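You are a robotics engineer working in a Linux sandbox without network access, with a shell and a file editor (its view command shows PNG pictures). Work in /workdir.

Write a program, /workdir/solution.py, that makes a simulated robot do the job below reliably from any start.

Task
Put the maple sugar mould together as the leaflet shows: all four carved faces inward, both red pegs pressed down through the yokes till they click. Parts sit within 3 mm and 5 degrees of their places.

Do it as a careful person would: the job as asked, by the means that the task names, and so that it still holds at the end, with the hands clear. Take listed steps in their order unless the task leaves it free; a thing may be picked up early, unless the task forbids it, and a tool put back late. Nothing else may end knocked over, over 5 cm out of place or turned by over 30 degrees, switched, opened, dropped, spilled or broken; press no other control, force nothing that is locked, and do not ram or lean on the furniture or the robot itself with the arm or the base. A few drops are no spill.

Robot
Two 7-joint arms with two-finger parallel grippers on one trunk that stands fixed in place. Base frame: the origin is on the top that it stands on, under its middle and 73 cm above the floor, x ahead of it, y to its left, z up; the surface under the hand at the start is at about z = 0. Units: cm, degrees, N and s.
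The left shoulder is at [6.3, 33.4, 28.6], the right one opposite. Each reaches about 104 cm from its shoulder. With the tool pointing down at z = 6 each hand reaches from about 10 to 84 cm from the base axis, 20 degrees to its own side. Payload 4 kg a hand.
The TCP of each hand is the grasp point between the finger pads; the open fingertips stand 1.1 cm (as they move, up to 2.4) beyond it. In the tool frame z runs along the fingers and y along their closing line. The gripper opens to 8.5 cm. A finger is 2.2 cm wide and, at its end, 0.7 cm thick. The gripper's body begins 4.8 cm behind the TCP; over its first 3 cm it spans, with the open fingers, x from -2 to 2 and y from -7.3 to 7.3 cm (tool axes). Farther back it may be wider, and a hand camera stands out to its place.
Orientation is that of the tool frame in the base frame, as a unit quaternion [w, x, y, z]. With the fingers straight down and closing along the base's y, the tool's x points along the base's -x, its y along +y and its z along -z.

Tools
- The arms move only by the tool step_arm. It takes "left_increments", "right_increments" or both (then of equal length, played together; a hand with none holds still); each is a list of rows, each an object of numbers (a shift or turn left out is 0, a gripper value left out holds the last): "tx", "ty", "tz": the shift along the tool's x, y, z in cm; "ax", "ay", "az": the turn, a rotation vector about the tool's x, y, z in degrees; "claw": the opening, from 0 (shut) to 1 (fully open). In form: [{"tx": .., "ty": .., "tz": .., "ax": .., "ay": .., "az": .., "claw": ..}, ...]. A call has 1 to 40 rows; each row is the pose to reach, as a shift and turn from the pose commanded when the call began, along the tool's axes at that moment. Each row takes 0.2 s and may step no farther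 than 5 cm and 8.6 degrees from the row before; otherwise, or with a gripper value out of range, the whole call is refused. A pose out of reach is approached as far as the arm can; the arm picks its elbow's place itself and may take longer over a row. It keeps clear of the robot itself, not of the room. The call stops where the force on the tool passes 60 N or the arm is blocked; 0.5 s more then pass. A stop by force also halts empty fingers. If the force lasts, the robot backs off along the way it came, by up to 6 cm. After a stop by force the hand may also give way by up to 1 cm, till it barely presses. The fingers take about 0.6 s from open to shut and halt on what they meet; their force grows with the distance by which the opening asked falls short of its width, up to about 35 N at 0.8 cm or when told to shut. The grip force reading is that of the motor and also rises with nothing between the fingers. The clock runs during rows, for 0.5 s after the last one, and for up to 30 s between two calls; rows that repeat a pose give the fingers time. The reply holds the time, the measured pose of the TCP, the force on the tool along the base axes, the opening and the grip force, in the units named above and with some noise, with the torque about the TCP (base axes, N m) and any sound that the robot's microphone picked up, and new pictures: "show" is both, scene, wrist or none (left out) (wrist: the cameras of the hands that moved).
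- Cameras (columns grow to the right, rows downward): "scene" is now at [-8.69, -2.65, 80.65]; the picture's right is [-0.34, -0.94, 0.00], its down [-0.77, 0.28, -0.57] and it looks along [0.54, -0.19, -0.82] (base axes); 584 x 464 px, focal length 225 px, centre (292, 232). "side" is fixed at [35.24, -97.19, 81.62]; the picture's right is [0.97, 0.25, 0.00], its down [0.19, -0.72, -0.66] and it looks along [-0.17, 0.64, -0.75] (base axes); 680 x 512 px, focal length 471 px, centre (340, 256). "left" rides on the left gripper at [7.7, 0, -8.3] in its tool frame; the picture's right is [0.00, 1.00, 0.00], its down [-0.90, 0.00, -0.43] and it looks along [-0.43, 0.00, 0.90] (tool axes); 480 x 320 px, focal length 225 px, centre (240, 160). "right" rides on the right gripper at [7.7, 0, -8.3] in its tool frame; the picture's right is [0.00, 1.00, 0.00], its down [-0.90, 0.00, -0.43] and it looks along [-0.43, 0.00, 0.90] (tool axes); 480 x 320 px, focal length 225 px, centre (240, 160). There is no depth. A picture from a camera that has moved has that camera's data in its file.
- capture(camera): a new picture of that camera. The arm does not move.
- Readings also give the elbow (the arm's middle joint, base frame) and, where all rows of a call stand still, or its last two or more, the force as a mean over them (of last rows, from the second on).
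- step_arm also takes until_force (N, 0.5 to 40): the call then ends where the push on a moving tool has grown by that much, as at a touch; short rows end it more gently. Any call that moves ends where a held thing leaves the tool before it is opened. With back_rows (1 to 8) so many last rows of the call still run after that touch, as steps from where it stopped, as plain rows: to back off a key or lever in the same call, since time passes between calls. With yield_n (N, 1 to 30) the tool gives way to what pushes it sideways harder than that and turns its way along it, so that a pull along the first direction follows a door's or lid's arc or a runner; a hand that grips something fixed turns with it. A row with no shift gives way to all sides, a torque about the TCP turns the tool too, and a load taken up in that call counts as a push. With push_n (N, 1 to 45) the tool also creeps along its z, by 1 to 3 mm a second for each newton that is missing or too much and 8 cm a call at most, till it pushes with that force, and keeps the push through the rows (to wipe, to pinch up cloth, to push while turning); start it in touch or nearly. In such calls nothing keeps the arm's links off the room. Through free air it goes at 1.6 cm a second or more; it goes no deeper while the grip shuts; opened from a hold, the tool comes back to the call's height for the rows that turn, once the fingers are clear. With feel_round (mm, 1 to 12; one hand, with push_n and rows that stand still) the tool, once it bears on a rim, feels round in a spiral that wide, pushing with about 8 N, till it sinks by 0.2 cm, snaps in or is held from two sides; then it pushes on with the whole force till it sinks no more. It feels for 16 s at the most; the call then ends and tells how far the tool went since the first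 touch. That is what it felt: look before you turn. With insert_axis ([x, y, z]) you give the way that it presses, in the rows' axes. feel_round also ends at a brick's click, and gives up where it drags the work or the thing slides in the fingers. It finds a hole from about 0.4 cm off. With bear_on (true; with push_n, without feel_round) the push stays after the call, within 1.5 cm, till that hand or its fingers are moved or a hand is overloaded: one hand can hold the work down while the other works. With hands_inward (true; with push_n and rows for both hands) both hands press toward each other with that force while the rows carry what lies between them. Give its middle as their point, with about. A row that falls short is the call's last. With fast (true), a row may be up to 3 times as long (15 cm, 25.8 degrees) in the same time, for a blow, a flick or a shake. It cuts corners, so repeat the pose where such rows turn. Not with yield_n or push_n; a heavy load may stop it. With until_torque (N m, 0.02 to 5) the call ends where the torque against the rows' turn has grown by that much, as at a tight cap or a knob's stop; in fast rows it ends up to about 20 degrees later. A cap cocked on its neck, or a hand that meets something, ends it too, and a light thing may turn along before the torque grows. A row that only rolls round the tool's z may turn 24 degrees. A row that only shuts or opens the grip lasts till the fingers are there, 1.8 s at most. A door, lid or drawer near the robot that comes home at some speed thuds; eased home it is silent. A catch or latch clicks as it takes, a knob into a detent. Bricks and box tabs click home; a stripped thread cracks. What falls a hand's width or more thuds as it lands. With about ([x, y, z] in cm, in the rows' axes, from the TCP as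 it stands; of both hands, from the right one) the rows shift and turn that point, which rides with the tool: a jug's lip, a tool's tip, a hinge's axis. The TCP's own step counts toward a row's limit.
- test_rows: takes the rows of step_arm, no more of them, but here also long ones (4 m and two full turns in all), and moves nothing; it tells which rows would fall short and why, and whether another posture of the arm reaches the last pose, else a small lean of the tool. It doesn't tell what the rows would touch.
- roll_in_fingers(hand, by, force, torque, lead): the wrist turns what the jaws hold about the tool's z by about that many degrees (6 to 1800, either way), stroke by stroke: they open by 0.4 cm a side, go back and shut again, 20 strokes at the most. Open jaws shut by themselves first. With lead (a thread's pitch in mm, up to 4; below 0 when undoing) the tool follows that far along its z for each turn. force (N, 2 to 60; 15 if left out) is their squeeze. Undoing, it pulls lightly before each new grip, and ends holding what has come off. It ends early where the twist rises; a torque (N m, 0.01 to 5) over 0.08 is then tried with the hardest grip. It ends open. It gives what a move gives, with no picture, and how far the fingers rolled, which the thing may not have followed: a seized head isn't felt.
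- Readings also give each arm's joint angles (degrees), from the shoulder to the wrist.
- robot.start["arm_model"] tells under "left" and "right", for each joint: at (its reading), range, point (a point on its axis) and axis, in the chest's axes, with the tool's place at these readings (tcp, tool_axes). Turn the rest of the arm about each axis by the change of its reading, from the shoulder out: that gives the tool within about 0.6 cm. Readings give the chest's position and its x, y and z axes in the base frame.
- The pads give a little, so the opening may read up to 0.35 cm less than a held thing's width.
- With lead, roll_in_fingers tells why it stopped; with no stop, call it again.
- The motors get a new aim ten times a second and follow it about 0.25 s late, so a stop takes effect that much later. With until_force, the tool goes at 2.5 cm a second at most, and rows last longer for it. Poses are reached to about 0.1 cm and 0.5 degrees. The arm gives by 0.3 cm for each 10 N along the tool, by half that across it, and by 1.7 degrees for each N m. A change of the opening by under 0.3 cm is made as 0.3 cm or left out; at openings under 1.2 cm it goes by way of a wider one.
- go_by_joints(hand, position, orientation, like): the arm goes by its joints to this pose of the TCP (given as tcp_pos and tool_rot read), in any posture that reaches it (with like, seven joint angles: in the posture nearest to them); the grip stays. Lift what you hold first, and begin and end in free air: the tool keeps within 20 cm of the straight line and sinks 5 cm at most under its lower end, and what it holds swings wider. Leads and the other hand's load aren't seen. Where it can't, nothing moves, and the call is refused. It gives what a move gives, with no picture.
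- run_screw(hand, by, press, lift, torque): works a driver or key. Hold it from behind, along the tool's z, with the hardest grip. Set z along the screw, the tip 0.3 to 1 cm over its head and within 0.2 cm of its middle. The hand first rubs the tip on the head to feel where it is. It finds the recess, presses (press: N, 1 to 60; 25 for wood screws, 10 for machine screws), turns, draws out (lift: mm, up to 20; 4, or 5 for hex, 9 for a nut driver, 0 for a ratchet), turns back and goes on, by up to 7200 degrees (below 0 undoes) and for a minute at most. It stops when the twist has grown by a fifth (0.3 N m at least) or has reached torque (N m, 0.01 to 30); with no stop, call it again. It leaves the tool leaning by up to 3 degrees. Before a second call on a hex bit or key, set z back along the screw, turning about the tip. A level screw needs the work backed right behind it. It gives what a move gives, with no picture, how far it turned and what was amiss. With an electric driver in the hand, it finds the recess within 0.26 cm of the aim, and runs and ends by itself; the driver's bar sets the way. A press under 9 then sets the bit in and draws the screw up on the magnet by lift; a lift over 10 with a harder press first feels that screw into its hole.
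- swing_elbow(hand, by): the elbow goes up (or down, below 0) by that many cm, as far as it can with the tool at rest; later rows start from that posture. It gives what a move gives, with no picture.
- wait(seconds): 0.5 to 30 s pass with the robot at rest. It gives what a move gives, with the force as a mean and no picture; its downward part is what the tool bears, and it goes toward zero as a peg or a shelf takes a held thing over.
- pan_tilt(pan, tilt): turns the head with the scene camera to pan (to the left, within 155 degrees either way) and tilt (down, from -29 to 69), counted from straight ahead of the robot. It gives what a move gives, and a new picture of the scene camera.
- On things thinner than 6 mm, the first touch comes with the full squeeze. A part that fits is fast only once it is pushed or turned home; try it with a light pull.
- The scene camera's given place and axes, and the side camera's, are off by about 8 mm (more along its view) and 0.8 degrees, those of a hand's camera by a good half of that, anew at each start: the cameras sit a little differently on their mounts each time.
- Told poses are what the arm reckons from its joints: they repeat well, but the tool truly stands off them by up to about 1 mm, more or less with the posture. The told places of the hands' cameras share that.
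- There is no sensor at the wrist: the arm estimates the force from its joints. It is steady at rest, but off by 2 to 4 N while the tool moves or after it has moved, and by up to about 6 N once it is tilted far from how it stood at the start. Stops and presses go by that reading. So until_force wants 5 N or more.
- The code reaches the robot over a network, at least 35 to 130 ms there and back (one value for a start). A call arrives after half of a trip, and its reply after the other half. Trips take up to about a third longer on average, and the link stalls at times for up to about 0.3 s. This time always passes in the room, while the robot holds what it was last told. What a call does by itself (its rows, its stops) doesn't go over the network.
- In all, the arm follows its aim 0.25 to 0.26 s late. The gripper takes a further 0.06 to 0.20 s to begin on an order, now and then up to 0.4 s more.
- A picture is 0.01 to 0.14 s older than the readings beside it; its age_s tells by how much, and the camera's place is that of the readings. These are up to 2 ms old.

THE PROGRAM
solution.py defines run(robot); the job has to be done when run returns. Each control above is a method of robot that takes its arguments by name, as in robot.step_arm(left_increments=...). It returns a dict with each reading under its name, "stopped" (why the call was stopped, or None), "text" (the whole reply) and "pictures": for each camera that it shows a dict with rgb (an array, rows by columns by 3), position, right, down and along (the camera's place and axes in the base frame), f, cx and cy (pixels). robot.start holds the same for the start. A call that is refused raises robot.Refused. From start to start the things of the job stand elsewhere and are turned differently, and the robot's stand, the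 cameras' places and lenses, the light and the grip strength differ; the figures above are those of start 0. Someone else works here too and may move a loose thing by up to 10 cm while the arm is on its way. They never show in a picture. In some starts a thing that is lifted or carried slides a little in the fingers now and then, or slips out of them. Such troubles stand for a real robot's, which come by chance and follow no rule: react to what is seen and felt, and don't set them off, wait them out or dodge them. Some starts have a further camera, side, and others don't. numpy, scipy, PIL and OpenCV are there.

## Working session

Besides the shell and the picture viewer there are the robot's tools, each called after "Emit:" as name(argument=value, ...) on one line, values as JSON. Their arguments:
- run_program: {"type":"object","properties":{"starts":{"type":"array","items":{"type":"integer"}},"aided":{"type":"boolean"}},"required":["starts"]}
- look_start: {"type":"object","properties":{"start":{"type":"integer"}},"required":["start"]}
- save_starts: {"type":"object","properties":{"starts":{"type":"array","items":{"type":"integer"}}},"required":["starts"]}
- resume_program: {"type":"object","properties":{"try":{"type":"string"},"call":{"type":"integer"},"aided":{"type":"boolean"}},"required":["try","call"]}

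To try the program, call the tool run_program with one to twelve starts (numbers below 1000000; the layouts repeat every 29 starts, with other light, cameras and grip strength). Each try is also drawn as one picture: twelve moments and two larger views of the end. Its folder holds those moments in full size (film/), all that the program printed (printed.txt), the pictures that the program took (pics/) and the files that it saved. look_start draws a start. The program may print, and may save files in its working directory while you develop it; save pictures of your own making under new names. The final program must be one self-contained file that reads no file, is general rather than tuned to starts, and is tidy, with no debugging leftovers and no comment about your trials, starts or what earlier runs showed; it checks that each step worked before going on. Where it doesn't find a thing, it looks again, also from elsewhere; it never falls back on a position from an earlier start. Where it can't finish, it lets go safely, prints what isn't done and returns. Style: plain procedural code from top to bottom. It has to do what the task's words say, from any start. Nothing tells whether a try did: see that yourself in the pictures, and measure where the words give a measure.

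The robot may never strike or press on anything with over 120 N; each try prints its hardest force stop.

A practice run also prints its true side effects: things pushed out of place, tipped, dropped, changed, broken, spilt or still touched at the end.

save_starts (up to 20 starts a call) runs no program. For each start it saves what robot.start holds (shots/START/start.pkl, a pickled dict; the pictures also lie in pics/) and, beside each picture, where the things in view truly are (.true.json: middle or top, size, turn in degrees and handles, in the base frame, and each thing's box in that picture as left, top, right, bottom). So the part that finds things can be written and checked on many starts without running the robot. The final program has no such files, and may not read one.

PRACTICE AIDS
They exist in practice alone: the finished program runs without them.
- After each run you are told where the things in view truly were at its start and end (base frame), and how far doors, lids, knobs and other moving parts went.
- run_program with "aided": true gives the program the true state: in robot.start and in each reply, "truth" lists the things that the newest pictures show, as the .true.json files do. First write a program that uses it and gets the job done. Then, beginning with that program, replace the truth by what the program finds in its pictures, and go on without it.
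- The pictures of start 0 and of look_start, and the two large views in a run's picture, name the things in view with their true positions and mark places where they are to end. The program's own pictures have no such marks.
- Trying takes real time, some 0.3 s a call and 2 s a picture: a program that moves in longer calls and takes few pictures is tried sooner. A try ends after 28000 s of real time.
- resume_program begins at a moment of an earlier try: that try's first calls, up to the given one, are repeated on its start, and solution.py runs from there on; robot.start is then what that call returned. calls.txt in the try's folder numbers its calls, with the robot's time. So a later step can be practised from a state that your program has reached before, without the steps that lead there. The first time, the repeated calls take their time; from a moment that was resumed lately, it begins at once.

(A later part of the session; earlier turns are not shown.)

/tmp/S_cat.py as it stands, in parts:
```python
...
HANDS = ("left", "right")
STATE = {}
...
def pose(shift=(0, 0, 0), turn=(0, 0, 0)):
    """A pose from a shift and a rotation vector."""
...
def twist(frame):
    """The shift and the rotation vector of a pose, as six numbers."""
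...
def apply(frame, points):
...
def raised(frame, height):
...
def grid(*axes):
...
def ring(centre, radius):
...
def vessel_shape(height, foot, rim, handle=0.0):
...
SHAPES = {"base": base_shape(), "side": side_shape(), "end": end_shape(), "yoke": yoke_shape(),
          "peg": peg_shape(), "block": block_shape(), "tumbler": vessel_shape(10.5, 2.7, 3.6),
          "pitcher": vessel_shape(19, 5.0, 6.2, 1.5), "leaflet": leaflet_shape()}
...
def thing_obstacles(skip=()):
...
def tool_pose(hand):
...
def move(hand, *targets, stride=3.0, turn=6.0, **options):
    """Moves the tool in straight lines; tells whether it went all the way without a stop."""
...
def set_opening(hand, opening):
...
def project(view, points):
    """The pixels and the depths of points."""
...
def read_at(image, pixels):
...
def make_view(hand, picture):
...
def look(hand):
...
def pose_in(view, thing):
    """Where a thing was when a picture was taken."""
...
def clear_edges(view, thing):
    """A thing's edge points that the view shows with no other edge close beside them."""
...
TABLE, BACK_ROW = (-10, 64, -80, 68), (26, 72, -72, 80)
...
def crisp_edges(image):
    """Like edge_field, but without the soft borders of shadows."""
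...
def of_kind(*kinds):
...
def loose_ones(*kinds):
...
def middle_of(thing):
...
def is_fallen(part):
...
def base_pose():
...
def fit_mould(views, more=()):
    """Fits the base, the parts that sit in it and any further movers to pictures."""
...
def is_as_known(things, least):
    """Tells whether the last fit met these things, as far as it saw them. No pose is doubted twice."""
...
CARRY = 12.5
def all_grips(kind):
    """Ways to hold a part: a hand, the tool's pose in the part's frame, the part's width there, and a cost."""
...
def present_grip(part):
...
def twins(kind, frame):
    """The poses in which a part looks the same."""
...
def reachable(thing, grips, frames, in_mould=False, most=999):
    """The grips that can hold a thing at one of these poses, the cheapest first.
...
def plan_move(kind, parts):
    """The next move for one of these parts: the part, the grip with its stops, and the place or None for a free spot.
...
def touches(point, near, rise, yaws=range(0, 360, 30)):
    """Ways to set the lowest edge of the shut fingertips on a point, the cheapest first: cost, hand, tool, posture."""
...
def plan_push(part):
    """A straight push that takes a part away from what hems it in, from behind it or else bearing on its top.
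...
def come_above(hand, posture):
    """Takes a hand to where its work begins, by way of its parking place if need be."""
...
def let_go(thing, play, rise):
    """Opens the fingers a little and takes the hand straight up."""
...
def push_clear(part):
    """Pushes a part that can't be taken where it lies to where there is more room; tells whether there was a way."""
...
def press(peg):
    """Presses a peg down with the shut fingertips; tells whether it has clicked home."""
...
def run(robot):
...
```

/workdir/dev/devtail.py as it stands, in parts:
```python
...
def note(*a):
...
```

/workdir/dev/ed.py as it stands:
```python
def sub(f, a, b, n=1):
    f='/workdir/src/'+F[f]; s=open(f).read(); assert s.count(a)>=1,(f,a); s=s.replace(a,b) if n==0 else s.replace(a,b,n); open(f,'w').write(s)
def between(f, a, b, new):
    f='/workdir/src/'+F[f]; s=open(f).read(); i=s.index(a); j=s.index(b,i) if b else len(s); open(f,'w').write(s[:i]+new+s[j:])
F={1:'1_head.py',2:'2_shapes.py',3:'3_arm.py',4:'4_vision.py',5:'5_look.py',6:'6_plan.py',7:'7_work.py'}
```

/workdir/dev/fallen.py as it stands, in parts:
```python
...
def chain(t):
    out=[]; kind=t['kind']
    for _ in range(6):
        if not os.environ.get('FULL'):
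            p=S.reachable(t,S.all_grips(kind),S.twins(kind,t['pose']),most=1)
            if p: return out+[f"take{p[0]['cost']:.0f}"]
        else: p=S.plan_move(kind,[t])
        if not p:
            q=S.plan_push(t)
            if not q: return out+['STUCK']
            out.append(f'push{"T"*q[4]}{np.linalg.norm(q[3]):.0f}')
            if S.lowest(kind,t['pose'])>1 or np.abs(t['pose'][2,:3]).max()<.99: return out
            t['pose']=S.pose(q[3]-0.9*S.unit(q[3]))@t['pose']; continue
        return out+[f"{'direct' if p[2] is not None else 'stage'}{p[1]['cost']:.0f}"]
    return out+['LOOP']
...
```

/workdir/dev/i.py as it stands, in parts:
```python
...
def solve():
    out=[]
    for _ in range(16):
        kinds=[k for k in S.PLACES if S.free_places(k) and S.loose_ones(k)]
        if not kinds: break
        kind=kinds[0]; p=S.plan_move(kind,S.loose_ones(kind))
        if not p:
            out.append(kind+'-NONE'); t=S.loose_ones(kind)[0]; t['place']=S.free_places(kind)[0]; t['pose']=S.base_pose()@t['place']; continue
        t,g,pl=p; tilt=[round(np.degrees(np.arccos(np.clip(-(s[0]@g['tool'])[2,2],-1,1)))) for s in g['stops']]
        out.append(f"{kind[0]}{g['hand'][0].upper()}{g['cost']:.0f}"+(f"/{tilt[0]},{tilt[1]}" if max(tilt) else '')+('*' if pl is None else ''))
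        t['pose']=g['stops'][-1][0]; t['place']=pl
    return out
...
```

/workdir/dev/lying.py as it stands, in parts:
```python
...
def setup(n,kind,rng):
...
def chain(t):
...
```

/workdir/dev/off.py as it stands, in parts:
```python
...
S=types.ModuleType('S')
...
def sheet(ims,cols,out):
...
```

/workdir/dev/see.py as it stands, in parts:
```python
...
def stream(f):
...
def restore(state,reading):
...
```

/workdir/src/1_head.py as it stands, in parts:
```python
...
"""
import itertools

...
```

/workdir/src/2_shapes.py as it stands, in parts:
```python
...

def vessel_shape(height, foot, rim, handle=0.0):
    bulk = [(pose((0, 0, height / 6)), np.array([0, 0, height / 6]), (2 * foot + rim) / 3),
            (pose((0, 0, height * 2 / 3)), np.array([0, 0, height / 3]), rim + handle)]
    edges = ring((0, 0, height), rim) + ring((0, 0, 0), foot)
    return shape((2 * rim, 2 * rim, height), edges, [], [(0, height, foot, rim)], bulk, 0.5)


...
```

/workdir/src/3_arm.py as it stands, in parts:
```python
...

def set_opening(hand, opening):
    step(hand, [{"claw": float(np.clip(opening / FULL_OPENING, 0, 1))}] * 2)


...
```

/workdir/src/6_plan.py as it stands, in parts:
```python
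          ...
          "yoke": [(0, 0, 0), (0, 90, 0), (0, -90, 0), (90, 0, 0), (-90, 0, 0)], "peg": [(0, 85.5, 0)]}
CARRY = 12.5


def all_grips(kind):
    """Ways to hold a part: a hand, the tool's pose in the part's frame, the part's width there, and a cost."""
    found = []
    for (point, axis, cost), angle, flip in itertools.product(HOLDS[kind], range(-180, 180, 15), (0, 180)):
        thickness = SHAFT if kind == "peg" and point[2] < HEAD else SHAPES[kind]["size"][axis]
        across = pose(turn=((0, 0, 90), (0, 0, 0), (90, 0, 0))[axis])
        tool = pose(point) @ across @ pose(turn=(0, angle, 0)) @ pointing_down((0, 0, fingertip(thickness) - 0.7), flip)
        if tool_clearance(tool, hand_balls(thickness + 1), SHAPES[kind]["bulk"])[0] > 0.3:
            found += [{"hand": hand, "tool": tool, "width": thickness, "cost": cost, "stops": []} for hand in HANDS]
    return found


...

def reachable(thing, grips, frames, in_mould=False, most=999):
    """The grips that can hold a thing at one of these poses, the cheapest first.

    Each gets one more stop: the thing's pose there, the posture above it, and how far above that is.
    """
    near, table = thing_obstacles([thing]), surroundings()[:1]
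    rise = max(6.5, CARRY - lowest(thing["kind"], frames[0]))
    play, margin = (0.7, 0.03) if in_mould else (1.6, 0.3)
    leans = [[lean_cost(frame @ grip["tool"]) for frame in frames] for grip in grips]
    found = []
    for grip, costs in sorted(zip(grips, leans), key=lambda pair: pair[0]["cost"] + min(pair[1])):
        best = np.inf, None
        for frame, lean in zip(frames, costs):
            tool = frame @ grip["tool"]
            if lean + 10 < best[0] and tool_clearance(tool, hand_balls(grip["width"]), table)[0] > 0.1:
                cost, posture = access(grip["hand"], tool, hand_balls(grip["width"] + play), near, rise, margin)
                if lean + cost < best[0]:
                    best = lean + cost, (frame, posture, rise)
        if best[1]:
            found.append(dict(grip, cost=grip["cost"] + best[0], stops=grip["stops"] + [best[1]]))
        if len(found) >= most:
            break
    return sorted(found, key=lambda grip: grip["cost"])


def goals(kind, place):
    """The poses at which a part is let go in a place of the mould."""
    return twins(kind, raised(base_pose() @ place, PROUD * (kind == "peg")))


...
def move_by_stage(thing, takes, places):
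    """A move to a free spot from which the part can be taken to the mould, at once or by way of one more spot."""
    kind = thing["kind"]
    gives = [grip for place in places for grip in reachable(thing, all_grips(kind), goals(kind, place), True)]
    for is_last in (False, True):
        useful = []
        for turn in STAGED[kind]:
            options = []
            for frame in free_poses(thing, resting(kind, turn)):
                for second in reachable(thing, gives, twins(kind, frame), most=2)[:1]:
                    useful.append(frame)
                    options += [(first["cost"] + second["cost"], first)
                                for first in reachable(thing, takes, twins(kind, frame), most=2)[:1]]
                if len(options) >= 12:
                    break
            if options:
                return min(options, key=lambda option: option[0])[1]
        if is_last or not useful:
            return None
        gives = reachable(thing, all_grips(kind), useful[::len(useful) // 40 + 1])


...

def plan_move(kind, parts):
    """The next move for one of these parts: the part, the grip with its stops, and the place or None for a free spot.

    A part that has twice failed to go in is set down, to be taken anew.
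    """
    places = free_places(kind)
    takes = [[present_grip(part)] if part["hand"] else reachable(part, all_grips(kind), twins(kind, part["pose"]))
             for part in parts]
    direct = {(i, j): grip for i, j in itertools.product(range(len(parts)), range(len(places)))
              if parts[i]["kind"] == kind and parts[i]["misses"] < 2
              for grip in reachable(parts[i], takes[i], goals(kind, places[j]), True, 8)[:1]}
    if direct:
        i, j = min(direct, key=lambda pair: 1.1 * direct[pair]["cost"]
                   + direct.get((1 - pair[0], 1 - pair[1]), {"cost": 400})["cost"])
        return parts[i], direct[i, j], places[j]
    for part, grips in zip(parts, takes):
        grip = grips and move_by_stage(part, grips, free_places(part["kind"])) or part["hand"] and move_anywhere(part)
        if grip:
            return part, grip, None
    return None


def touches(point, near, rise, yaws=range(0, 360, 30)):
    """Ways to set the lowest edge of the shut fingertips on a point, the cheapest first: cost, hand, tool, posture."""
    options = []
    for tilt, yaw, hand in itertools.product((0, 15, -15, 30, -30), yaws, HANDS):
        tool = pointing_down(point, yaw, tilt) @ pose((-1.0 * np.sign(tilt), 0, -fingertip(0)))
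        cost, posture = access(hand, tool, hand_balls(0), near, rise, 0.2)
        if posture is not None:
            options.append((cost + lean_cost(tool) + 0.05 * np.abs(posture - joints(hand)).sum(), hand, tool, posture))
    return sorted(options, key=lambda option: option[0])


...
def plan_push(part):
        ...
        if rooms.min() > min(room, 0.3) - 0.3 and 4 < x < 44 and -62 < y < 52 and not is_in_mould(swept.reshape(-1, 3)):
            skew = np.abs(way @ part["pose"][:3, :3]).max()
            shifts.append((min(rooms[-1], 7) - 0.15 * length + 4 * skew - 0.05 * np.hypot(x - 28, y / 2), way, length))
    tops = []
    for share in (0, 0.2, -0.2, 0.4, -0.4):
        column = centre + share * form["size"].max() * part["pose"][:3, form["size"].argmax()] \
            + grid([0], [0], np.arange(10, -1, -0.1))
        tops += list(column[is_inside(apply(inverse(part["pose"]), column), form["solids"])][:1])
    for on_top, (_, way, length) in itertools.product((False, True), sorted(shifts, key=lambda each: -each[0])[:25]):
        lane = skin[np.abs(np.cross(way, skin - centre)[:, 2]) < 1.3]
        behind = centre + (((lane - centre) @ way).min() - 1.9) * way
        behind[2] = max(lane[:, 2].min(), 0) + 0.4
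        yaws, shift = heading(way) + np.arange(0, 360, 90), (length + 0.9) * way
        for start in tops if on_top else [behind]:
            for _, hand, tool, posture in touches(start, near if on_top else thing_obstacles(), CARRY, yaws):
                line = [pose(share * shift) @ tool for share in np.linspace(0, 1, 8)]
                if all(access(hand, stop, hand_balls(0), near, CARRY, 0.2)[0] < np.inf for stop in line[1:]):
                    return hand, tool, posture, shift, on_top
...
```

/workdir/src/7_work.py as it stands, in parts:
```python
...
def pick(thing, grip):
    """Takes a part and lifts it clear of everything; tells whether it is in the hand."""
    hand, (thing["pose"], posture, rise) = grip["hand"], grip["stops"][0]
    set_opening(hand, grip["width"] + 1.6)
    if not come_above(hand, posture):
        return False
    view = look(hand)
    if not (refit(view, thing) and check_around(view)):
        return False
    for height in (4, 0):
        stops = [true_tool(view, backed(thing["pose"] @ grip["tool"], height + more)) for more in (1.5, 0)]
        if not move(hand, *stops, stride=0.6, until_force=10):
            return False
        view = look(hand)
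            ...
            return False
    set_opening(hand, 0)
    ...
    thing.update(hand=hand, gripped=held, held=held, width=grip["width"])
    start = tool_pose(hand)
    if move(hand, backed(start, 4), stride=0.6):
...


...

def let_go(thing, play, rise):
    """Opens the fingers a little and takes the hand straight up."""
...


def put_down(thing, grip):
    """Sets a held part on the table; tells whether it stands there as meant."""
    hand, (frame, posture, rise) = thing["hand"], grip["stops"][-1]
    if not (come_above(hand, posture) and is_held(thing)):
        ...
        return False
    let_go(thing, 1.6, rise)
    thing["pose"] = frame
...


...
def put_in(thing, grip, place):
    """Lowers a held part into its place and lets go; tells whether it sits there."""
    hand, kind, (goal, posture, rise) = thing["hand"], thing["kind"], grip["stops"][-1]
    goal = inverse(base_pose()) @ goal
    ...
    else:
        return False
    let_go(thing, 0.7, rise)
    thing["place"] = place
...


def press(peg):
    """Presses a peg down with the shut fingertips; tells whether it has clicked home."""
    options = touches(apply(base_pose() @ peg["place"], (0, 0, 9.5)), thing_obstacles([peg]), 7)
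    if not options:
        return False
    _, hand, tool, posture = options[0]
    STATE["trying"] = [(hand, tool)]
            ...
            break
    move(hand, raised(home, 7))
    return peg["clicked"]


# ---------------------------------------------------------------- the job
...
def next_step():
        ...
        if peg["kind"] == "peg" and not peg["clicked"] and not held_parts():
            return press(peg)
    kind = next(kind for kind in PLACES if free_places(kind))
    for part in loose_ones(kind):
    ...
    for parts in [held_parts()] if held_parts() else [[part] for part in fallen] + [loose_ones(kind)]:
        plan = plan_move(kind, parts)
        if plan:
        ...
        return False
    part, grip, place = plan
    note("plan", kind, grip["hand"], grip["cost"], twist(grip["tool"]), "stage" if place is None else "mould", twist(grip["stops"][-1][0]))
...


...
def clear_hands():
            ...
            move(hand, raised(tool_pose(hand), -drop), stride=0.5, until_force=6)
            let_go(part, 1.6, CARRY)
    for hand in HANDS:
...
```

```bash
cd /workdir && grep -hE "STUCK|LOOP|Error" /tmp/g_side.txt /tmp/g_end.txt /tmp/g_yoke.txt /tmp/g_peg.txt | sed 's/  */ /g'
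```

```text
side 51 layout 28 have 0 [14.5 11.8 0.7] at [35. 5.] up [-0. -1. 0.] push6 pushT6 push6 pushT6 push6 pushT6 LOOP 11s
end 21 layout 16 have 1 [ 5.5 13.1 0.7] at [31. 15.] up [ 0. -1. -0.] STUCK 5s
end 37 layout 25 have 1 [13.8 21.1 3.1] at [54. -3.] up [-1. 0.01 -0. ] STUCK 2s
end 42 layout 0 have 1 [ 5.6 24.7 0.7] at [-10. -3.] up [-0. 1. -0.] STUCK 1s
end 65 layout 12 have 1 [ 4.6 -29.2 3.1] at [44. -9.] up [-1. -0. -0.] STUCK 13s
end 153 layout 27 have 0 [-26.1 10.2 0.7] at [-11. -6.] up [-0. -1. -0.] STUCK 1s
end 154 layout 15 have 1 [-5.4 0.4 5.5] at [28. 4.] up [-0.89 -0.44 -0.14] STUCK 1s
yoke 8 layout 17 have 1 [ -6.5 -10. 1. ] at [42. 17.] up [ 0. -1. -0.] STUCK 6s
yoke 17 layout 26 have 0 [21. 1.2 1. ] at [45. 24.] up [-0. 1. -0.] pushT6 STUCK 3s
yoke 60 layout 1 have 1 [14.2 7.7 1.5] at [38. 13.] up [ 0. -0. -1.] STUCK 5s
yoke 75 layout 16 have 1 [-1.4 14.9 1. ] at [35. 21.] up [-0. 1. -0.] STUCK 2s
yoke 136 layout 17 have 1 [ -1.6 -18. 1.5] at [48. 23.] up [-0. 0. -1.] STUCK 2s
yoke 137 layout 21 have 0 [11. -1.8 3.7] at [14. 25.] up [ 0.18 -0.14 -0.97] STUCK 1s
peg 3 layout 27 have 1 [-14.9 -0.8 0.7] at [ -1. -18.] up [-0.65 0.76 0.08] STUCK 1s
peg 4 layout 9 have 0 [-11.3 -8.9 0.7] at [ 7. -26.] up [ 0.65 -0.76 0.08] STUCK 3s
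peg 5 layout 16 have 0 [ 1.2 -0.1 5.5] at [20. 23.] up [0.17 0.71 0.68] STUCK 3s
peg 7 layout 27 have 0 [-13.7 3.4 0.7] at [ 1. -14.] up [ 0.65 -0.76 0.08] STUCK 7s
peg 24 layout 28 have 1 [ 1.3 14.7 0.7] at [36. 19.] up [0.92 0.38 0.08] push6 STUCK 17s
peg 28 layout 4 have 0 [-0.1 8.4 0.7] at [42. 13.] up [0.9 0.44 0.08] pushT6 push6 pushT6 push6 pushT6 push6 LOOP 10s
peg 31 layout 11 have 0 [-0.2 -0.2 4.6] at [15. 4.] up [0.46 0.75 0.48] STUCK 4s
peg 37 layout 25 have 1 [ 1. 13.3 0.7] at [47. 10.] up [-0.65 0.76 0.08] STUCK 1s
peg 51 layout 18 have 0 [-0.2 0.3 2.9] at [26. 25.] up [-0.82 0.56 0.09] STUCK 3s
peg 53 layout 16 have 1 [-0.9 11. 0.7] at [31. 22.] up [-0.07 0.99 0.08] pushT6 push6 pushT6 push6 pushT6 push6 LOOP 30s
peg 56 layout 9 have 0 [-12.4 -7. 0.7] at [ 6. -25.] up [ 0.65 -0.76 0.08] STUCK 7s
peg 62 layout 9 have 1 [0.2 1.1 5.2] at [ 16. -14.] up [ 0.81 0.34 -0.48] STUCK 4s
peg 67 layout 7 have 0 [2.9 1.8 6.6] at [16. 8.] up [ 0.04 -0.52 -0.85] STUCK 4s
peg 74 layout 10 have 0 [1.4 1.6 6. ] at [22. 16.] up [ 0.48 -0.54 -0.69] STUCK 5s
peg 82 layout 21 have 0 [ 15.6 -16. 0.7] at [11. 39.] up [0.54 0.84 0.08] STUCK 23s
peg 118 layout 8 have 0 [ 0.2 -0.3 2.9] at [15. 10.] up [0.3 0.95 0.08] STUCK 3s
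peg 129 layout 2 have 0 [ 12.7 -10. 0.7] at [ 4. -4.] up [ 0.08 -0.99 0.08] STUCK 3s
peg 130 layout 10 have 0 [ 7.2 -13.5 0.7] at [12. 29.] up [ 0.65 -0.76 0.08] STUCK 9s
peg 138 layout 7 have 1 [-0.2 0.7 4.4] at [18. 9.] up [0.05 0.91 0.42] STUCK 2s
peg 141 layout 18 have 0 [-0.8 0.2 5.6] at [27. 25.] up [-0.29 0.66 0.7 ] STUCK 4s
peg 145 layout 22 have 1 [-1.8 1.2 6.1] at [30. 13.] up [ 0.37 -0.44 0.82] STUCK 3s
peg 150 layout 2 have 0 [ 3.5 -10.9 0.7] at [6. 5.] up [ 0.65 -0.76 0.08] STUCK 4s
peg 156 layout 17 have 0 [ 1.9 -0.7 6.1] at [30. 23.] up [0.03 0.6 0.8 ] STUCK 4s
peg 158 layout 16 have 1 [ 4.9 -12.2 0.7] at [ 7. 23.] up [-0.08 0.99 0.08] STUCK 6s
```

```bash
cd /workdir && cat /tmp/g_side.txt /tmp/g_end.txt /tmp/g_yoke.txt /tmp/g_peg.txt | sed -E 's/.*\] //; s/ [0-9]+s$//; s/[0-9]+//g' | sort | uniq -c | sort -rn; export OMP_NUM_THREADS=1; (timeout 500 python3 - <<'E'
import sys; sys.path.insert(0,'/workdir/dev')
from lying import *
import cProfile,pstats
rng=np.random.default_rng(5); t,turn=setup(3,'end',rng)
cProfile.run('print(chain(t))','/tmp/prof'); pstats.Stats('/tmp/prof').sort_stats('cumtime').print_stats(14)
E
) | cut -c1-150 | tail -24
```

```text
    512 take
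     32 STUCK
     24 pushT take
     24 pushT
     23 push take
      6 push
      3 push pushT take
      3 push push take
      2 pushT push pushT push pushT push LOOP
      1 pushT push take
      1 pushT STUCK
      1 push pushT push pushT push pushT LOOP
      1 push push push take
      1 push push push push pushT take
      1 push STUCK
Mon Dec 28 19:45:00 2026    /tmp/prof

         225133 function calls (225125 primitive calls) in 0.610 seconds

   Ordered by: cumulative time
   List reduced from 167 to 14 due to restriction <14>

   ncalls  tottime  percall  cumtime  percall filename:lineno(function)
        1    0.000    0.000    0.610    0.610 {built-in method builtins.exec}
        1    0.000    0.000    0.610    0.610 <string>:1(<module>)
        1    0.000    0.000    0.610    0.610 /workdir/dev/lying.py:17(chain)
        1    0.000    0.000    0.610    0.610 /tmp/S_cat.py:1635(plan_move)
        3    0.004    0.001    0.483    0.161 /tmp/S_cat.py:1555(reachable)
      166    0.003    0.000    0.434    0.003 /tmp/S_cat.py:1532(access)
     1170    0.303    0.000    0.306    0.000 /tmp/S_cat.py:403(distance_to)
     1114    0.011    0.000    0.278    0.000 /tmp/S_cat.py:414(tool_clearance)
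        1    0.005    0.005    0.127    0.127 /tmp/S_cat.py:1494(all_grips)
       70    0.021    0.000    0.114    0.002 /tmp/S_cat.py:273(follow)
      982    0.021    0.000    0.075    0.000 /tmp/S_cat.py:336(hand_balls)
       56    0.005    0.000    0.064    0.001 /tmp/S_cat.py:431(arm_clearance)
      392    0.036    0.000    0.047    0.000 /tmp/S_cat.py:255(forward)
     4628    0.029    0.000    0.038    0.000 /tmp/S_cat.py:20(pose)
```

```bash
cd /workdir && rm -rf /tmp/src_ctx7 && cp -r src /tmp/src_ctx7 && cd dev && python3 - <<'E'
from ed import *
between(2,'def vessel_shape','    edges = ring((0, 0, height), rim)','''def vessel_shape(height, foot, rim, spout=0.0):
    bulk = [(pose((0, 0, height * (low + high) / 2)), np.array([0, 0, height * (high - low) / 2]),
             foot + (rim - foot) * high + more) for low, high, more in ((0, 0.3, 0), (0.3, 0.7, 0), (0.7, 1, spout))]
''')
sub(6,'CARRY = 12.5\n','''CARRY = 12.5
# How much wider than a part the fingers open, and how far the hand keeps from other things; below 0 it may brush them.
ROOMY, SNUG, BRUSHING = (1.6, 0.3), (0.7, 0.03), (0.8, -0.6)
''')
sub(6,'def reachable(thing, grips, frames, in_mould=False, most=999):','def reachable(thing, grips, frames, leeway=ROOMY, most=999):')
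sub(6,"    Each gets one more stop: the thing's pose there, the posture above it, and how far above that is.","    Each gets one more stop: the thing's pose there, the posture above it, how far above that is, and the opening.")
sub(6,'''    play, margin = (0.7, 0.03) if in_mould else (1.6, 0.3)
''','''    play, margin = leeway
''')
sub(6,'best = lean + cost, (frame, posture, rise)','best = lean + cost, (frame, posture, rise, grip["width"] + play)')
sub(6,'goals(kind, place), True)]','goals(kind, place), SNUG)]')
sub(6,'goals(kind, places[j]), True, 8)','goals(kind, places[j]), SNUG, 8)')
sub(6,'def plan_move(kind, parts):','def plan_move(kind, parts, leeway):')
sub(6,'''    takes = [[present_grip(part)] if part["hand"] else reachable(part, all_grips(kind), twins(kind, part["pose"]))
             for part in parts]''','''    takes = [[present_grip(part)] if part["hand"] else takes_at(part, part["pose"], leeway) for part in parts]''')
sub(6,'def goals(kind, place):','''def takes_at(part, frame, leeway=ROOMY, most=999):
    return reachable(part, all_grips(part["kind"]), twins(part["kind"], frame), leeway, most)


def goals(kind, place):''')
sub(6,'def all_grips(kind):','@functools.cache\ndef all_grips(kind):')
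sub(1,'import itertools','import functools\nimport itertools')
sub(6,'itertools.product((0, 15, -15, 30, -30), yaws, HANDS)','itertools.product((0, 15, -15, 30, -30, 45, -45), yaws, HANDS)')
sub(6,'''    for on_top, (_, way, length) in itertools.product((False, True), sorted(shifts, key=lambda each: -each[0])[:25]):
''','''    shifts = [(not takes_at(part, pose(length * way) @ part["pose"], most=1), way, length)
              for _, way, length in sorted(shifts, key=lambda each: -each[0])[:25]]
    for on_top, (_, way, length) in sorted(itertools.product((False, True), shifts), key=lambda each: each[1][0]):
''')
sub(7,'''    hand, (thing["pose"], posture, rise) = grip["hand"], grip["stops"][0]
    set_opening(hand, grip["width"] + 1.6)''','''    hand, (thing["pose"], posture, rise, opening) = grip["hand"], grip["stops"][0]
    set_opening(hand, opening)''')
sub(7,'''        set_opening(hand, grip["width"] + 1.6)
        return False''','''        set_opening(hand, opening)
        return False''')
between(7,'def let_go','    start = tool_pose(hand)','''def let_go(thing, opening, rise):
    """Opens the fingers a little and takes the hand straight up."""
    hand = thing["hand"]
    thing.update(pose=tool_pose(hand) @ thing["held"], hand=None, misses=0)
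    set_opening(hand, opening)
''')
sub(7,'hand, (frame, posture, rise) = thing["hand"]','hand, (frame, posture, rise, opening) = thing["hand"]')
sub(7,'let_go(thing, 1.6, rise)','let_go(thing, opening, rise)')
sub(7,'hand, kind, (goal, posture, rise) = thing','hand, kind, (goal, posture, rise, opening) = thing')
sub(7,'let_go(thing, 0.7, rise)','let_go(thing, opening, rise)')
sub(7,'let_go(part, 1.6, CARRY)','let_go(part, part["width"] + ROOMY[0], CARRY)')
between(7,'        plan = plan_move(kind, parts)','    part, grip, place = plan','''        plan = plan_move(kind, parts, ROOMY)
        if not plan and any(push_clear(part) for part in parts if not part["hand"]):
            return False
        if not plan: note("NO PLAN", kind)
        plan = plan or plan_move(kind, parts, BRUSHING)
        if plan:
            break
    else:
        return False
''')
E
cd ..; sed -i 's/S.plan_move(kind,S.loose_ones(kind))/S.plan_move(kind,S.loose_ones(kind),S.ROOMY)/' dev/i.py; sed -i 's/S.plan_move(kind,\[t\])/S.plan_move(kind,[t],S.ROOMY)/' dev/lying.py dev/fallen.py
python3 - <<'E'
s=open('/workdir/dev/fallen.py').read()
s=s.replace("            if not q: return out+['STUCK']\n","""            if not q:
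                p=S.takes_at(t,t['pose'],S.BRUSHING,1)
                return out+[f"brush{p[0]['cost']:.0f}" if p else 'STUCK']
""")
open('/workdir/dev/fallen.py','w').write(s)
E
export OMP_NUM_THREADS=1
for k in side end yoke peg; do grep -E "STUCK|LOOP|push[T0-9]* push" /tmp/g_$k.txt | awk '{printf "%s,", $2}' | sed 's/,$//' > /tmp/l_$k; done
(for k in side end yoke; do python3 dev/fallen.py $k $(cat /tmp/l_$k); done > /tmp/h0.txt 2>&1 & python3 dev/fallen.py peg $(cat /tmp/l_peg) > /tmp/h1.txt 2>&1; wait); cat /tmp/h0.txt /tmp/h1.txt | sed 's/  */ /g; s/layout/L/; s/have . //'
```

```text
side 15 L 12 [-4.8 -9.2 0.7] at [ 23. -16.] up [-0. -1. 0.] push14 take133 7s
side 46 L 10 [18.7 6.2 0.7] at [6. 7.] up [-0. 1. -0.] pushT6 take0 3s
side 51 L 28 [14.5 11.8 0.7] at [35. 5.] up [-0. -1. 0.] pushT14 take43 2s
end 21 L 16 [ 5.5 13.1 0.7] at [31. 15.] up [ 0. -1. -0.] STUCK 9s
end 23 L 10 [-15.3 8.3 0.7] at [39. 13.] up [-0. 1. -0.] pushT14 take0 8s
end 37 L 25 [13.8 21.1 3.1] at [54. -3.] up [-1. 0.01 -0. ] STUCK 3s
end 42 L 0 [ 5.6 24.7 0.7] at [-10. -3.] up [-0. 1. -0.] STUCK 1s
end 65 L 12 [ 4.6 -29.2 3.1] at [44. -9.] up [-1. -0. -0.] pushT10 take6 4s
end 76 L 5 [ -1. -13.1 0.7] at [7. 9.] up [-0. -1. -0.] pushT10 take0 4s
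end 78 L 2 [25.6 -3.2 0.7] at [ 6. -18.] up [ 0. 1. -0.] push10 take0 3s
end 153 L 27 [-26.1 10.2 0.7] at [-11. -6.] up [-0. -1. -0.] STUCK 1s
end 154 L 15 [-5.4 0.4 5.5] at [28. 4.] up [-0.89 -0.44 -0.14] STUCK 1s
yoke 8 L 17 [ -6.5 -10. 1. ] at [42. 17.] up [ 0. -1. -0.] pushT6 take60 6s
yoke 17 L 26 [21. 1.2 1. ] at [45. 24.] up [-0. 1. -0.] pushT6 STUCK 4s
yoke 60 L 1 [14.2 7.7 1.5] at [38. 13.] up [ 0. -0. -1.] brush40 7s
yoke 75 L 16 [-1.4 14.9 1. ] at [35. 21.] up [-0. 1. -0.] STUCK 3s
yoke 125 L 10 [ 12.5 -10.2 1. ] at [ 8. 25.] up [-0. 1. -0.] pushT14 take86 5s
yoke 136 L 17 [ -1.6 -18. 1.5] at [48. 23.] up [-0. 0. -1.] STUCK 5s
yoke 137 L 21 [11. -1.8 3.7] at [14. 25.] up [ 0.18 -0.14 -0.97] STUCK 2s
peg 3 L 27 [-14.9 -0.8 0.7] at [ -1. -18.] up [-0.65 0.76 0.08] brush86 1s
peg 4 L 9 [-11.3 -8.9 0.7] at [ 7. -26.] up [ 0.65 -0.76 0.08] STUCK 7s
peg 5 L 16 [ 1.2 -0.1 5.5] at [20. 23.] up [0.17 0.71 0.68] brush38 5s
peg 7 L 27 [-13.7 3.4 0.7] at [ 1. -14.] up [ 0.65 -0.76 0.08] STUCK 9s
peg 24 L 28 [ 1.3 14.7 0.7] at [36. 19.] up [0.92 0.38 0.08] pushT6 take27 10s
peg 28 L 4 [-0.1 8.4 0.7] at [42. 13.] up [0.9 0.44 0.08] pushT14 take94 4s
peg 31 L 11 [-0.2 -0.2 4.6] at [15. 4.] up [0.46 0.75 0.48] brush42 2s
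peg 37 L 25 [ 1. 13.3 0.7] at [47. 10.] up [-0.65 0.76 0.08] STUCK 1s
peg 51 L 18 [-0.2 0.3 2.9] at [26. 25.] up [-0.82 0.56 0.09] STUCK 5s
peg 53 L 16 [-0.9 11. 0.7] at [31. 22.] up [-0.07 0.99 0.08] pushT6 take115 9s
peg 56 L 9 [-12.4 -7. 0.7] at [ 6. -25.] up [ 0.65 -0.76 0.08] push6 pushT14 take5 13s
peg 62 L 9 [0.2 1.1 5.2] at [ 16. -14.] up [ 0.81 0.34 -0.48] brush172 4s
peg 67 L 7 [2.9 1.8 6.6] at [16. 8.] up [ 0.04 -0.52 -0.85] brush87 5s
peg 74 L 10 [1.4 1.6 6. ] at [22. 16.] up [ 0.48 -0.54 -0.69] brush147 5s
peg 82 L 21 [ 15.6 -16. 0.7] at [11. 39.] up [0.54 0.84 0.08] pushT6 take42 8s
peg 103 L 15 [13. -6.8 0.7] at [8. 5.] up [-0.08 0.99 0.08] pushT6 push14 take4 15s
peg 114 L 23 [-13.5 -4.2 0.7] at [22. 28.] up [-0.08 0.99 0.08] pushT6 take14 6s
peg 118 L 8 [ 0.2 -0.3 2.9] at [15. 10.] up [0.3 0.95 0.08] STUCK 4s
peg 129 L 2 [ 12.7 -10. 0.7] at [ 4. -4.] up [ 0.08 -0.99 0.08] STUCK 5s
peg 130 L 10 [ 7.2 -13.5 0.7] at [12. 29.] up [ 0.65 -0.76 0.08] pushT6 take199 11s
peg 138 L 7 [-0.2 0.7 4.4] at [18. 9.] up [0.05 0.91 0.42] brush107 3s
peg 141 L 18 [-0.8 0.2 5.6] at [27. 25.] up [-0.29 0.66 0.7 ] brush40 3s
peg 145 L 22 [-1.8 1.2 6.1] at [30. 13.] up [ 0.37 -0.44 0.82] brush52 4s
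peg 148 L 4 [-13.1 2.3 0.7] at [35. 25.] up [-0.65 0.76 0.08] push14 take40 7s
peg 150 L 2 [ 3.5 -10.9 0.7] at [6. 5.] up [ 0.65 -0.76 0.08] STUCK 11s
peg 156 L 17 [ 1.9 -0.7 6.1] at [30. 23.] up [0.03 0.6 0.8 ] brush103 6s
peg 158 L 16 [ 4.9 -12.2 0.7] at [ 7. 23.] up [-0.08 0.99 0.08] STUCK 15s
```

```bash
cd /workdir/dev && python3 - <<'E'
from ed import *
sub(7,'''    """Presses a peg down with the shut fingertips; tells whether it has clicked home."""
    options = touches(apply(base_pose() @ peg["place"], (0, 0, 9.5)), thing_obstacles([peg]), 7)
    if not options:
        return False
''','''    """Presses a peg down with the shut fingertips. One that won't click has missed its hole, and loses its place."""
    options = touches(apply(base_pose() @ peg["place"], (0, 0, 9.5)), thing_obstacles([peg]), 7)
    if not options:
        return
''')
sub(7,'''    if not come_above(hand, posture):
        return False
    view = look(hand)
    fit_mould([view])
    if not is_as_known(of_kind("base"), 0.5):
        return False
''','''    if not come_above(hand, posture):
        return
    view = look(hand)
    fit_mould([view])
    if not is_as_known(of_kind("base"), 0.5):
        return
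''')
sub(7,'''    move(hand, raised(home, 7))
    return peg["clicked"]
''','''    move(hand, raised(home, 7))
    if not peg["clicked"] and 0.4 < height < 1.4:
        peg.update(pose=raised(base_pose() @ peg["place"], height), place=None)
''')
sub(7,'''            return press(peg)
''','''            press(peg)
            if peg["place"] is not None:
                return peg["clicked"]
''')
E
cd ..; export OMP_NUM_THREADS=1; cat > /tmp/np3.py <<'E'
exec(open('/tmp/np.py').read().split("print([(t")[0])
t=S.loose_ones(kind)[0]
for lw in (S.ROOMY,S.BRUSHING):
    p=S.plan_move(kind,[t],lw); print(p and (p[1]['hand'],p[1]['cost'],p[2] is None,S.twist(p[1]['tool']).round(1)))
p=S.plan_push(t); print(p and (p[0],p[3],p[4]))
E
python3 /tmp/np3.py runs/017_start21 409 yoke & python3 /tmp/np3.py runs/017_start6 377 end > /tmp/x.txt; wait; cat /tmp/x.txt;  python3 /tmp/np3.py runs/017_start3 431 end
```

```text
None
('right', np.float64(69.45480616391919), True, array([  7.1,   0. ,   1.1,   0. , -75. ,   0. ]))
None
None
('left', np.float64(147.9980795059082), True, array([  0. ,   1.3,   4.6, 110.4, 110.4, -29.6]))
NoneTraceback (most recent call last):
  File "/tmp/np3.py", line 2, in <module>
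    t=S.loose_ones(kind)[0]
      ~~~~~~~~~~~~~~~~~~^^^
IndexError: list index out of range
```

```bash
cd /workdir && grep -nE "DROP|found end|NO PLAN|PUSH|FAILED" runs/017_start3/log.txt | cut -c1-200 | sed -n 3,30p
```

```text
26:[73 226s] FAILED
50:[113 325s] DROP left the tool above side [ 18.26 -21.13  18.8 ]
52:[115 328s] FAILED
56:[152 439s] found end [((0.91), 1031, [17.9, -38.7, -0.0, 0.0, -0.0, -113.5]), ((0.86), 1273, [30.4, -33.5, -0.0, 0.0, -0.0, -66.3])]
63:[169 500s] found end [((0.87), 1769, [17.9, -38.7, -0.0, 0.0, -0.1, -113.9]), ((0.83), 2180, [30.4, -33.5, -0.0, 0.0, -0.0, -65.9])]
98:[216 611s] DROP left the tool travel end [ 26.99 -24.96  19.8 ]
99:[218 615s] FAILED
104:[255 726s] found end [((0.92), 1035, [17.9, -38.7, -0.0, 0.0, -0.1, -113.5]), ((0.42), 1018, [24.1, -19.8, 2.3, 0.5, 0.6, -112.5]), ((0.43), 728, [15.0, -16.0, 2.1, 0.3, -1.5, 66.9])]
112:[274 824s] found end [((0.87), 1623, [17.9, -38.7, 0.0, -0.0, -0.0, -114.1]), ((0.36), 1640, [24.1, -19.8, 2.2, 0.8, 0.3, -112.6]), ((0.35), 1373, [14.9, -16.0, 2.1, 0.3, -0.6, 67.0])]
120:[290 920s] found end [((0.86), 2292, [17.9, -38.7, -0.0, -0.0, -0.0, -114.3]), ((0.34), 963, [10.4, -13.6, 2.2, -54.2, 79.9, -89.7]), ((0.33), 2311, [24.1, -19.8, 2.2, 0.6, 0.1, -112.6])]
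129:[309 1019s] found end [((0.86), 3091, [17.8, -38.7, -0.0, -0.0, -0.1, -114.5]), ((0.5), 721, [9.9, -14.6, 2.2, 80.5, 53.9, 51.1]), ((0.33), 3055, [24.2, -19.8, 2.2, 1.0, -0.0, -112.8])]
136:[309 1019s] NO PLAN end
158:[342 1107s] NO PLAN end
159:[342 1107s] NO PLAN end
160:[342 1107s] FAILED
164:[377 1210s] found end [((0.5), 450, [10.0, -14.8, 2.2, 80.3, 54.4, 51.5]), ((0.44), 777, [24.3, -14.7, 2.2, -100.1, 73.0, -107.5])]
171:[394 1300s] found end [((0.43), 843, [10.0, -14.6, 2.2, 80.1, 54.8, 51.9]), ((0.31), 1455, [27.6, -15.2, 3.5, -1.4, -93.6, -34.9])]
178:[414 1415s] found end [((0.44), 873, [10.4, -13.4, 2.2, -55.3, 85.1, -85.0]), ((0.28), 1120, [18.5, -14.9, 5.5, 28.7, 92.0, -2.6])]
185:[431 1510s] found end [((0.46), 617, [18.6, -13.8, 5.1, 23.2, 93.4, -16.8]), ((0.44), 872, [10.4, -13.6, 2.3, -58.1, 82.2, -87.0])]
189:[431 1510s] NO PLAN end
190:[431 1510s] FAILED
194:[465 1646s] found end [((0.47), 843, [31.3, -17.9, 1.4, -94.7, -18.7, 82.7]), ((0.43), 720, [14.9, -16.0, 2.0, 0.8, -0.6, 67.4])]
201:[482 1730s] found end [((0.39), 1085, [31.2, -17.6, 2.8, -108.8, -12.3, 84.4]), ((0.34), 1363, [15.1, -16.0, 2.1, 0.1, -1.3, 67.2])]
208:[505 1835s] found end [((0.29), 2229, [15.0, -16.0, 2.2, 0.1, -0.7, 67.3]), ((0.29), 1051, [17.0, -16.4, 5.9, -88.0, 71.4, -107.7])]
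215:[520 1929s] found end [((0.3), 2927, [15.0, -16.0, 2.2, 0.3, -0.6, 67.4]), ((0.29), 809, [16.9, -16.4, 5.6, -71.3, 81.5, -95.3])]
219:[520 1929s] NO PLAN end
220:[520 1929s] FAILED
224:[554 2066s] found end [((0.54), 435, [12.6, -15.7, 1.3, 34.4, 117.7, 115.1]), ((0.43), 978, [31.3, -17.9, 1.2, -91.5, -18.9, 83.0])]
```

```bash
cd /workdir && cat dev/tum.py | head -30; cd dev && python3 - <<'E'
from ed import *
between(4,'def strange_marks','def pose_merits','''def behind_things(view):
    """Tells for each pixel whether a known thing is in the way."""
    hidden = np.zeros(view["cover"].shape, np.uint8)
    for thing in STATE["things"]:
        for part, half, radius in SHAPES[thing["kind"]]["bulk"]:
            corners = grid(*[(-1, 1)] * 3) * (half + [radius, radius, 0])
            pixels, depth = project(view, apply(pose_in(view, thing) @ part, corners))
            if depth.max() > 10:
                cv2.fillConvexPoly(hidden, cv2.convexHull(np.rint(pixels[depth > 2]).astype(np.int32)), 1)
    return hidden > 0


def strange_marks(view):
    """The edges in a view that the known things don't explain, and how surely each pixel shows the bare table."""
    drawn = np.zeros(view["cover"].shape, np.uint8)
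    for thing in STATE["things"]:
        for pixel in np.rint(project(view, apply(pose_in(view, thing), clear_edges(view, thing)[0]))[0]).astype(int):
            cv2.circle(drawn, pixel, 2, 1, -1)
    bare = np.where(behind_things(view), 0, 1 - view["tint"]) - 0.1
    marks = np.dstack([crisp_edges(view["image"]) * (drawn == 0)[..., None], bare])
    return (marks * (view["cover"] > 998)[..., None]).astype(np.float32)


def strangest_spot(views):
    """Where the table shows a patch of colour that no known thing explains; spots searched before count less."""
    spots = np.moveaxis(np.mgrid[TABLE[0]:TABLE[1]:0.5, TABLE[2]:TABLE[3]:0.5, 1:2], 0, 3)[:, :, 0]
    total, count = 0, 1.0
    for view in views:
        pixels, depth = project(view, spots)
        seen = (read_at(view["cover"], pixels) > np.maximum(depth, 0)) & ~read_at(behind_things(view), pixels)
        total, count = total + seen * read_at(view["tint"], pixels), count + seen
    share = ndimage.gaussian_filter(total / count, 2)
    score = share - ndimage.grey_opening(share, 19)
    for spot in STATE["spots"]:
        score[np.linalg.norm(spots - spot, axis=2) < 8] *= 0.7
    STATE["dbg"] = share, score
    return spots[np.unravel_index(score.argmax(), score.shape)] * [1, 1, 0]


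''')
E
cat > /workdir/dev/odd.py <<'E'
# odd.py : strangest_spot on the first look after each drop
import sys,re; sys.path.insert(0,'/workdir/dev')
from see import *
ims=[]
for run in sys.argv[1:]:
    L=open(run+'/log.txt').read().split('\n'); P=stream(run+'/pics.pkl'); ST=stream(run+'/states.pkl')
    for i,l in enumerate(L):
        if 'left the tool' not in l: continue
        n=int(l[1:].split()[0]); fs=[x for x in L[i:] if ' found ' in x]
        if not fs: continue
        m=int(fs[0][1:].split()[0]); held=[t for t in ST[n-2]['things'] if t['hand']]
        if not held or held[0]['kind']=='peg': continue
        kind=held[0]['kind']; V=[]
        for p in P:
            if n<p[0]<=m: restore(p[4],p[3]); V.append(S.make_view(p[1],p[2]))
        later=ST[min(m+20,len(ST)-1)]; tr=[S.middle_of(t)[:2].round() for t in later['things'] if t['kind']==kind and t['place'] is None and S.is_fallen(t)]
        restore(ST[m-1],p[3]); S.STATE['spots']=[]; t0=time.time(); s=S.strangest_spot(V); sh,sc=S.STATE['dbg']
        print(run[5:],n,kind,s[:2],round(sc.max(),2),tr,f'{time.time()-t0:.1f}',flush=True)
        ims.append(np.dstack([np.clip(np.r_[sh[::-1,::-1],sc[::-1,::-1]]*255,0,255).astype(np.uint8)]*3))
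sheet(ims[:12],4,'/tmp/a.png')
E
cd /workdir; export OMP_NUM_THREADS=1; python3 dev/odd.py runs/017_start3 runs/017_start6 runs/017_start8 runs/017_start9 runs/017_start11 runs/017_start21 runs/017_start23 runs/017_start26 runs/017_start28
```

```text
# tum.py RUN call kind : general search on the pictures of the look-round that ends at that call
import sys; sys.path.insert(0,'/workdir/dev')
from see import *
import copy
def look_round_views(run,end):
    P=stream(run+'/pics.pkl'); ST=stream(run+'/states.pkl'); i=max(k for k,p in enumerate(P) if p[0]<=end); j=i
    while j>0 and len(P[j-1][4]['shunned'])==len(P[i][4]['shunned']) and i-j<24 and P[j][0]-P[j-1][0]<5: j-=1
    restore(copy.deepcopy(ST[min(P[i][0],len(ST)-1)]),P[i][3]); V=[]
    for n,hand,pic,reading,state in P[j:i+1]:
        S.STATE['reading']=reading; V.append(S.make_view(hand,pic))
    S.fit(V,[(t,S.NUDGED) for t in S.of_kind('base')+S.loose_ones(*S.LOOSE) if t['pose'][2,2]>.99])
    return V
if __name__=='__main__':
    run,end,kind=sys.argv[1],int(sys.argv[2]),sys.argv[3]
    V=look_round_views(run,end); ref=[t for t in S.loose_ones(kind) if t['pose'][2,2]<.9]; S.forget(ref)
    spot=S.STATE['spot'] if len(sys.argv)<5 else np.array([float(sys.argv[4]),float(sys.argv[5]),0])
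    print(len(V),spot,[S.twist(t['pose']) for t in ref]); t0=time.time()
    F=S.search_tumbled(V,kind,spot); print(f'{time.time()-t0:.0f}s')
    for t in F: print(round(t['match'],2),int(t['count']),S.twist(t['pose']))
    best=S.best_of(F,1)[0]; S.STATE['things'].append(best); c=S.apply(best['pose'],(0,0,S.SHAPES[kind]['size'][2]/2))
    ims=[]
    for v in sorted((v for v in V if S.is_in_sight(v,c[None],[])[0]),key=lambda v:np.linalg.norm(S.eye(v)[:3,3]-c))[:6]:
        im=draw(v,[best],sc=2.5,cover=False); u=S.project(v,c)[0]; x,y=int((479-u[0])*2.5),int((319-u[1])*2.5); im=np.pad(im,((150,150),(170,170),(0,0))); ims.append(im[y:y+300,x:x+340])
    sheet(ims,3,'/tmp/a.png')
017_start3 113 side [7.5 4.5] 0.85 [array([ 18., -21.])] 0.1
017_start3 216 end [7.5 4.5] 0.85 [] 0.1
017_start6 82 side [7.5 2.5] 0.82 [array([29., 45.])] 0.1
017_start6 321 end [7.5 2.5] 0.82 [array([22., 18.])] 0.1
017_start8 296 yoke [ 34.  -21.5] 0.87 [array([ 34., -22.])] 0.1
017_start9 97 side [20.5  9.5] 0.89 [array([19., 10.])] 0.1
017_start9 417 yoke [7. 5.] 0.85 [array([  9., -17.])] 0.1
017_start9 420 yoke [7. 5.] 0.85 [array([  9., -17.])] 0.1
017_start11 164 end [ 12.  -28.5] 0.83 [array([ 38., -41.])] 0.1
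017_start11 418 yoke [ 15.  -25.5] 0.87 [] 0.1
017_start21 181 end [7.5 3. ] 0.83 [] 0.1
017_start21 345 yoke [7.5 3. ] 0.83 [array([41., 15.])] 0.1
017_start23 108 side [ 15.5 -29. ] 0.85 [array([23., 15.])] 0.1
017_start23 210 end [ 22.  -12.5] 0.85 [array([ 22., -13.])] 0.1
017_start26 81 side [ 16. -30.] 0.83 [array([21., 50.])] 0.1
017_start28 75 side [ 13.5 -30.5] 0.83 [] 0.1
017_start28 266 yoke [ 16.  -29.5] 0.84 [array([22., 12.])] 0.1
017_start28 269 yoke [ 16.  -29.5] 0.84 [array([22., 12.])] 0.1
```

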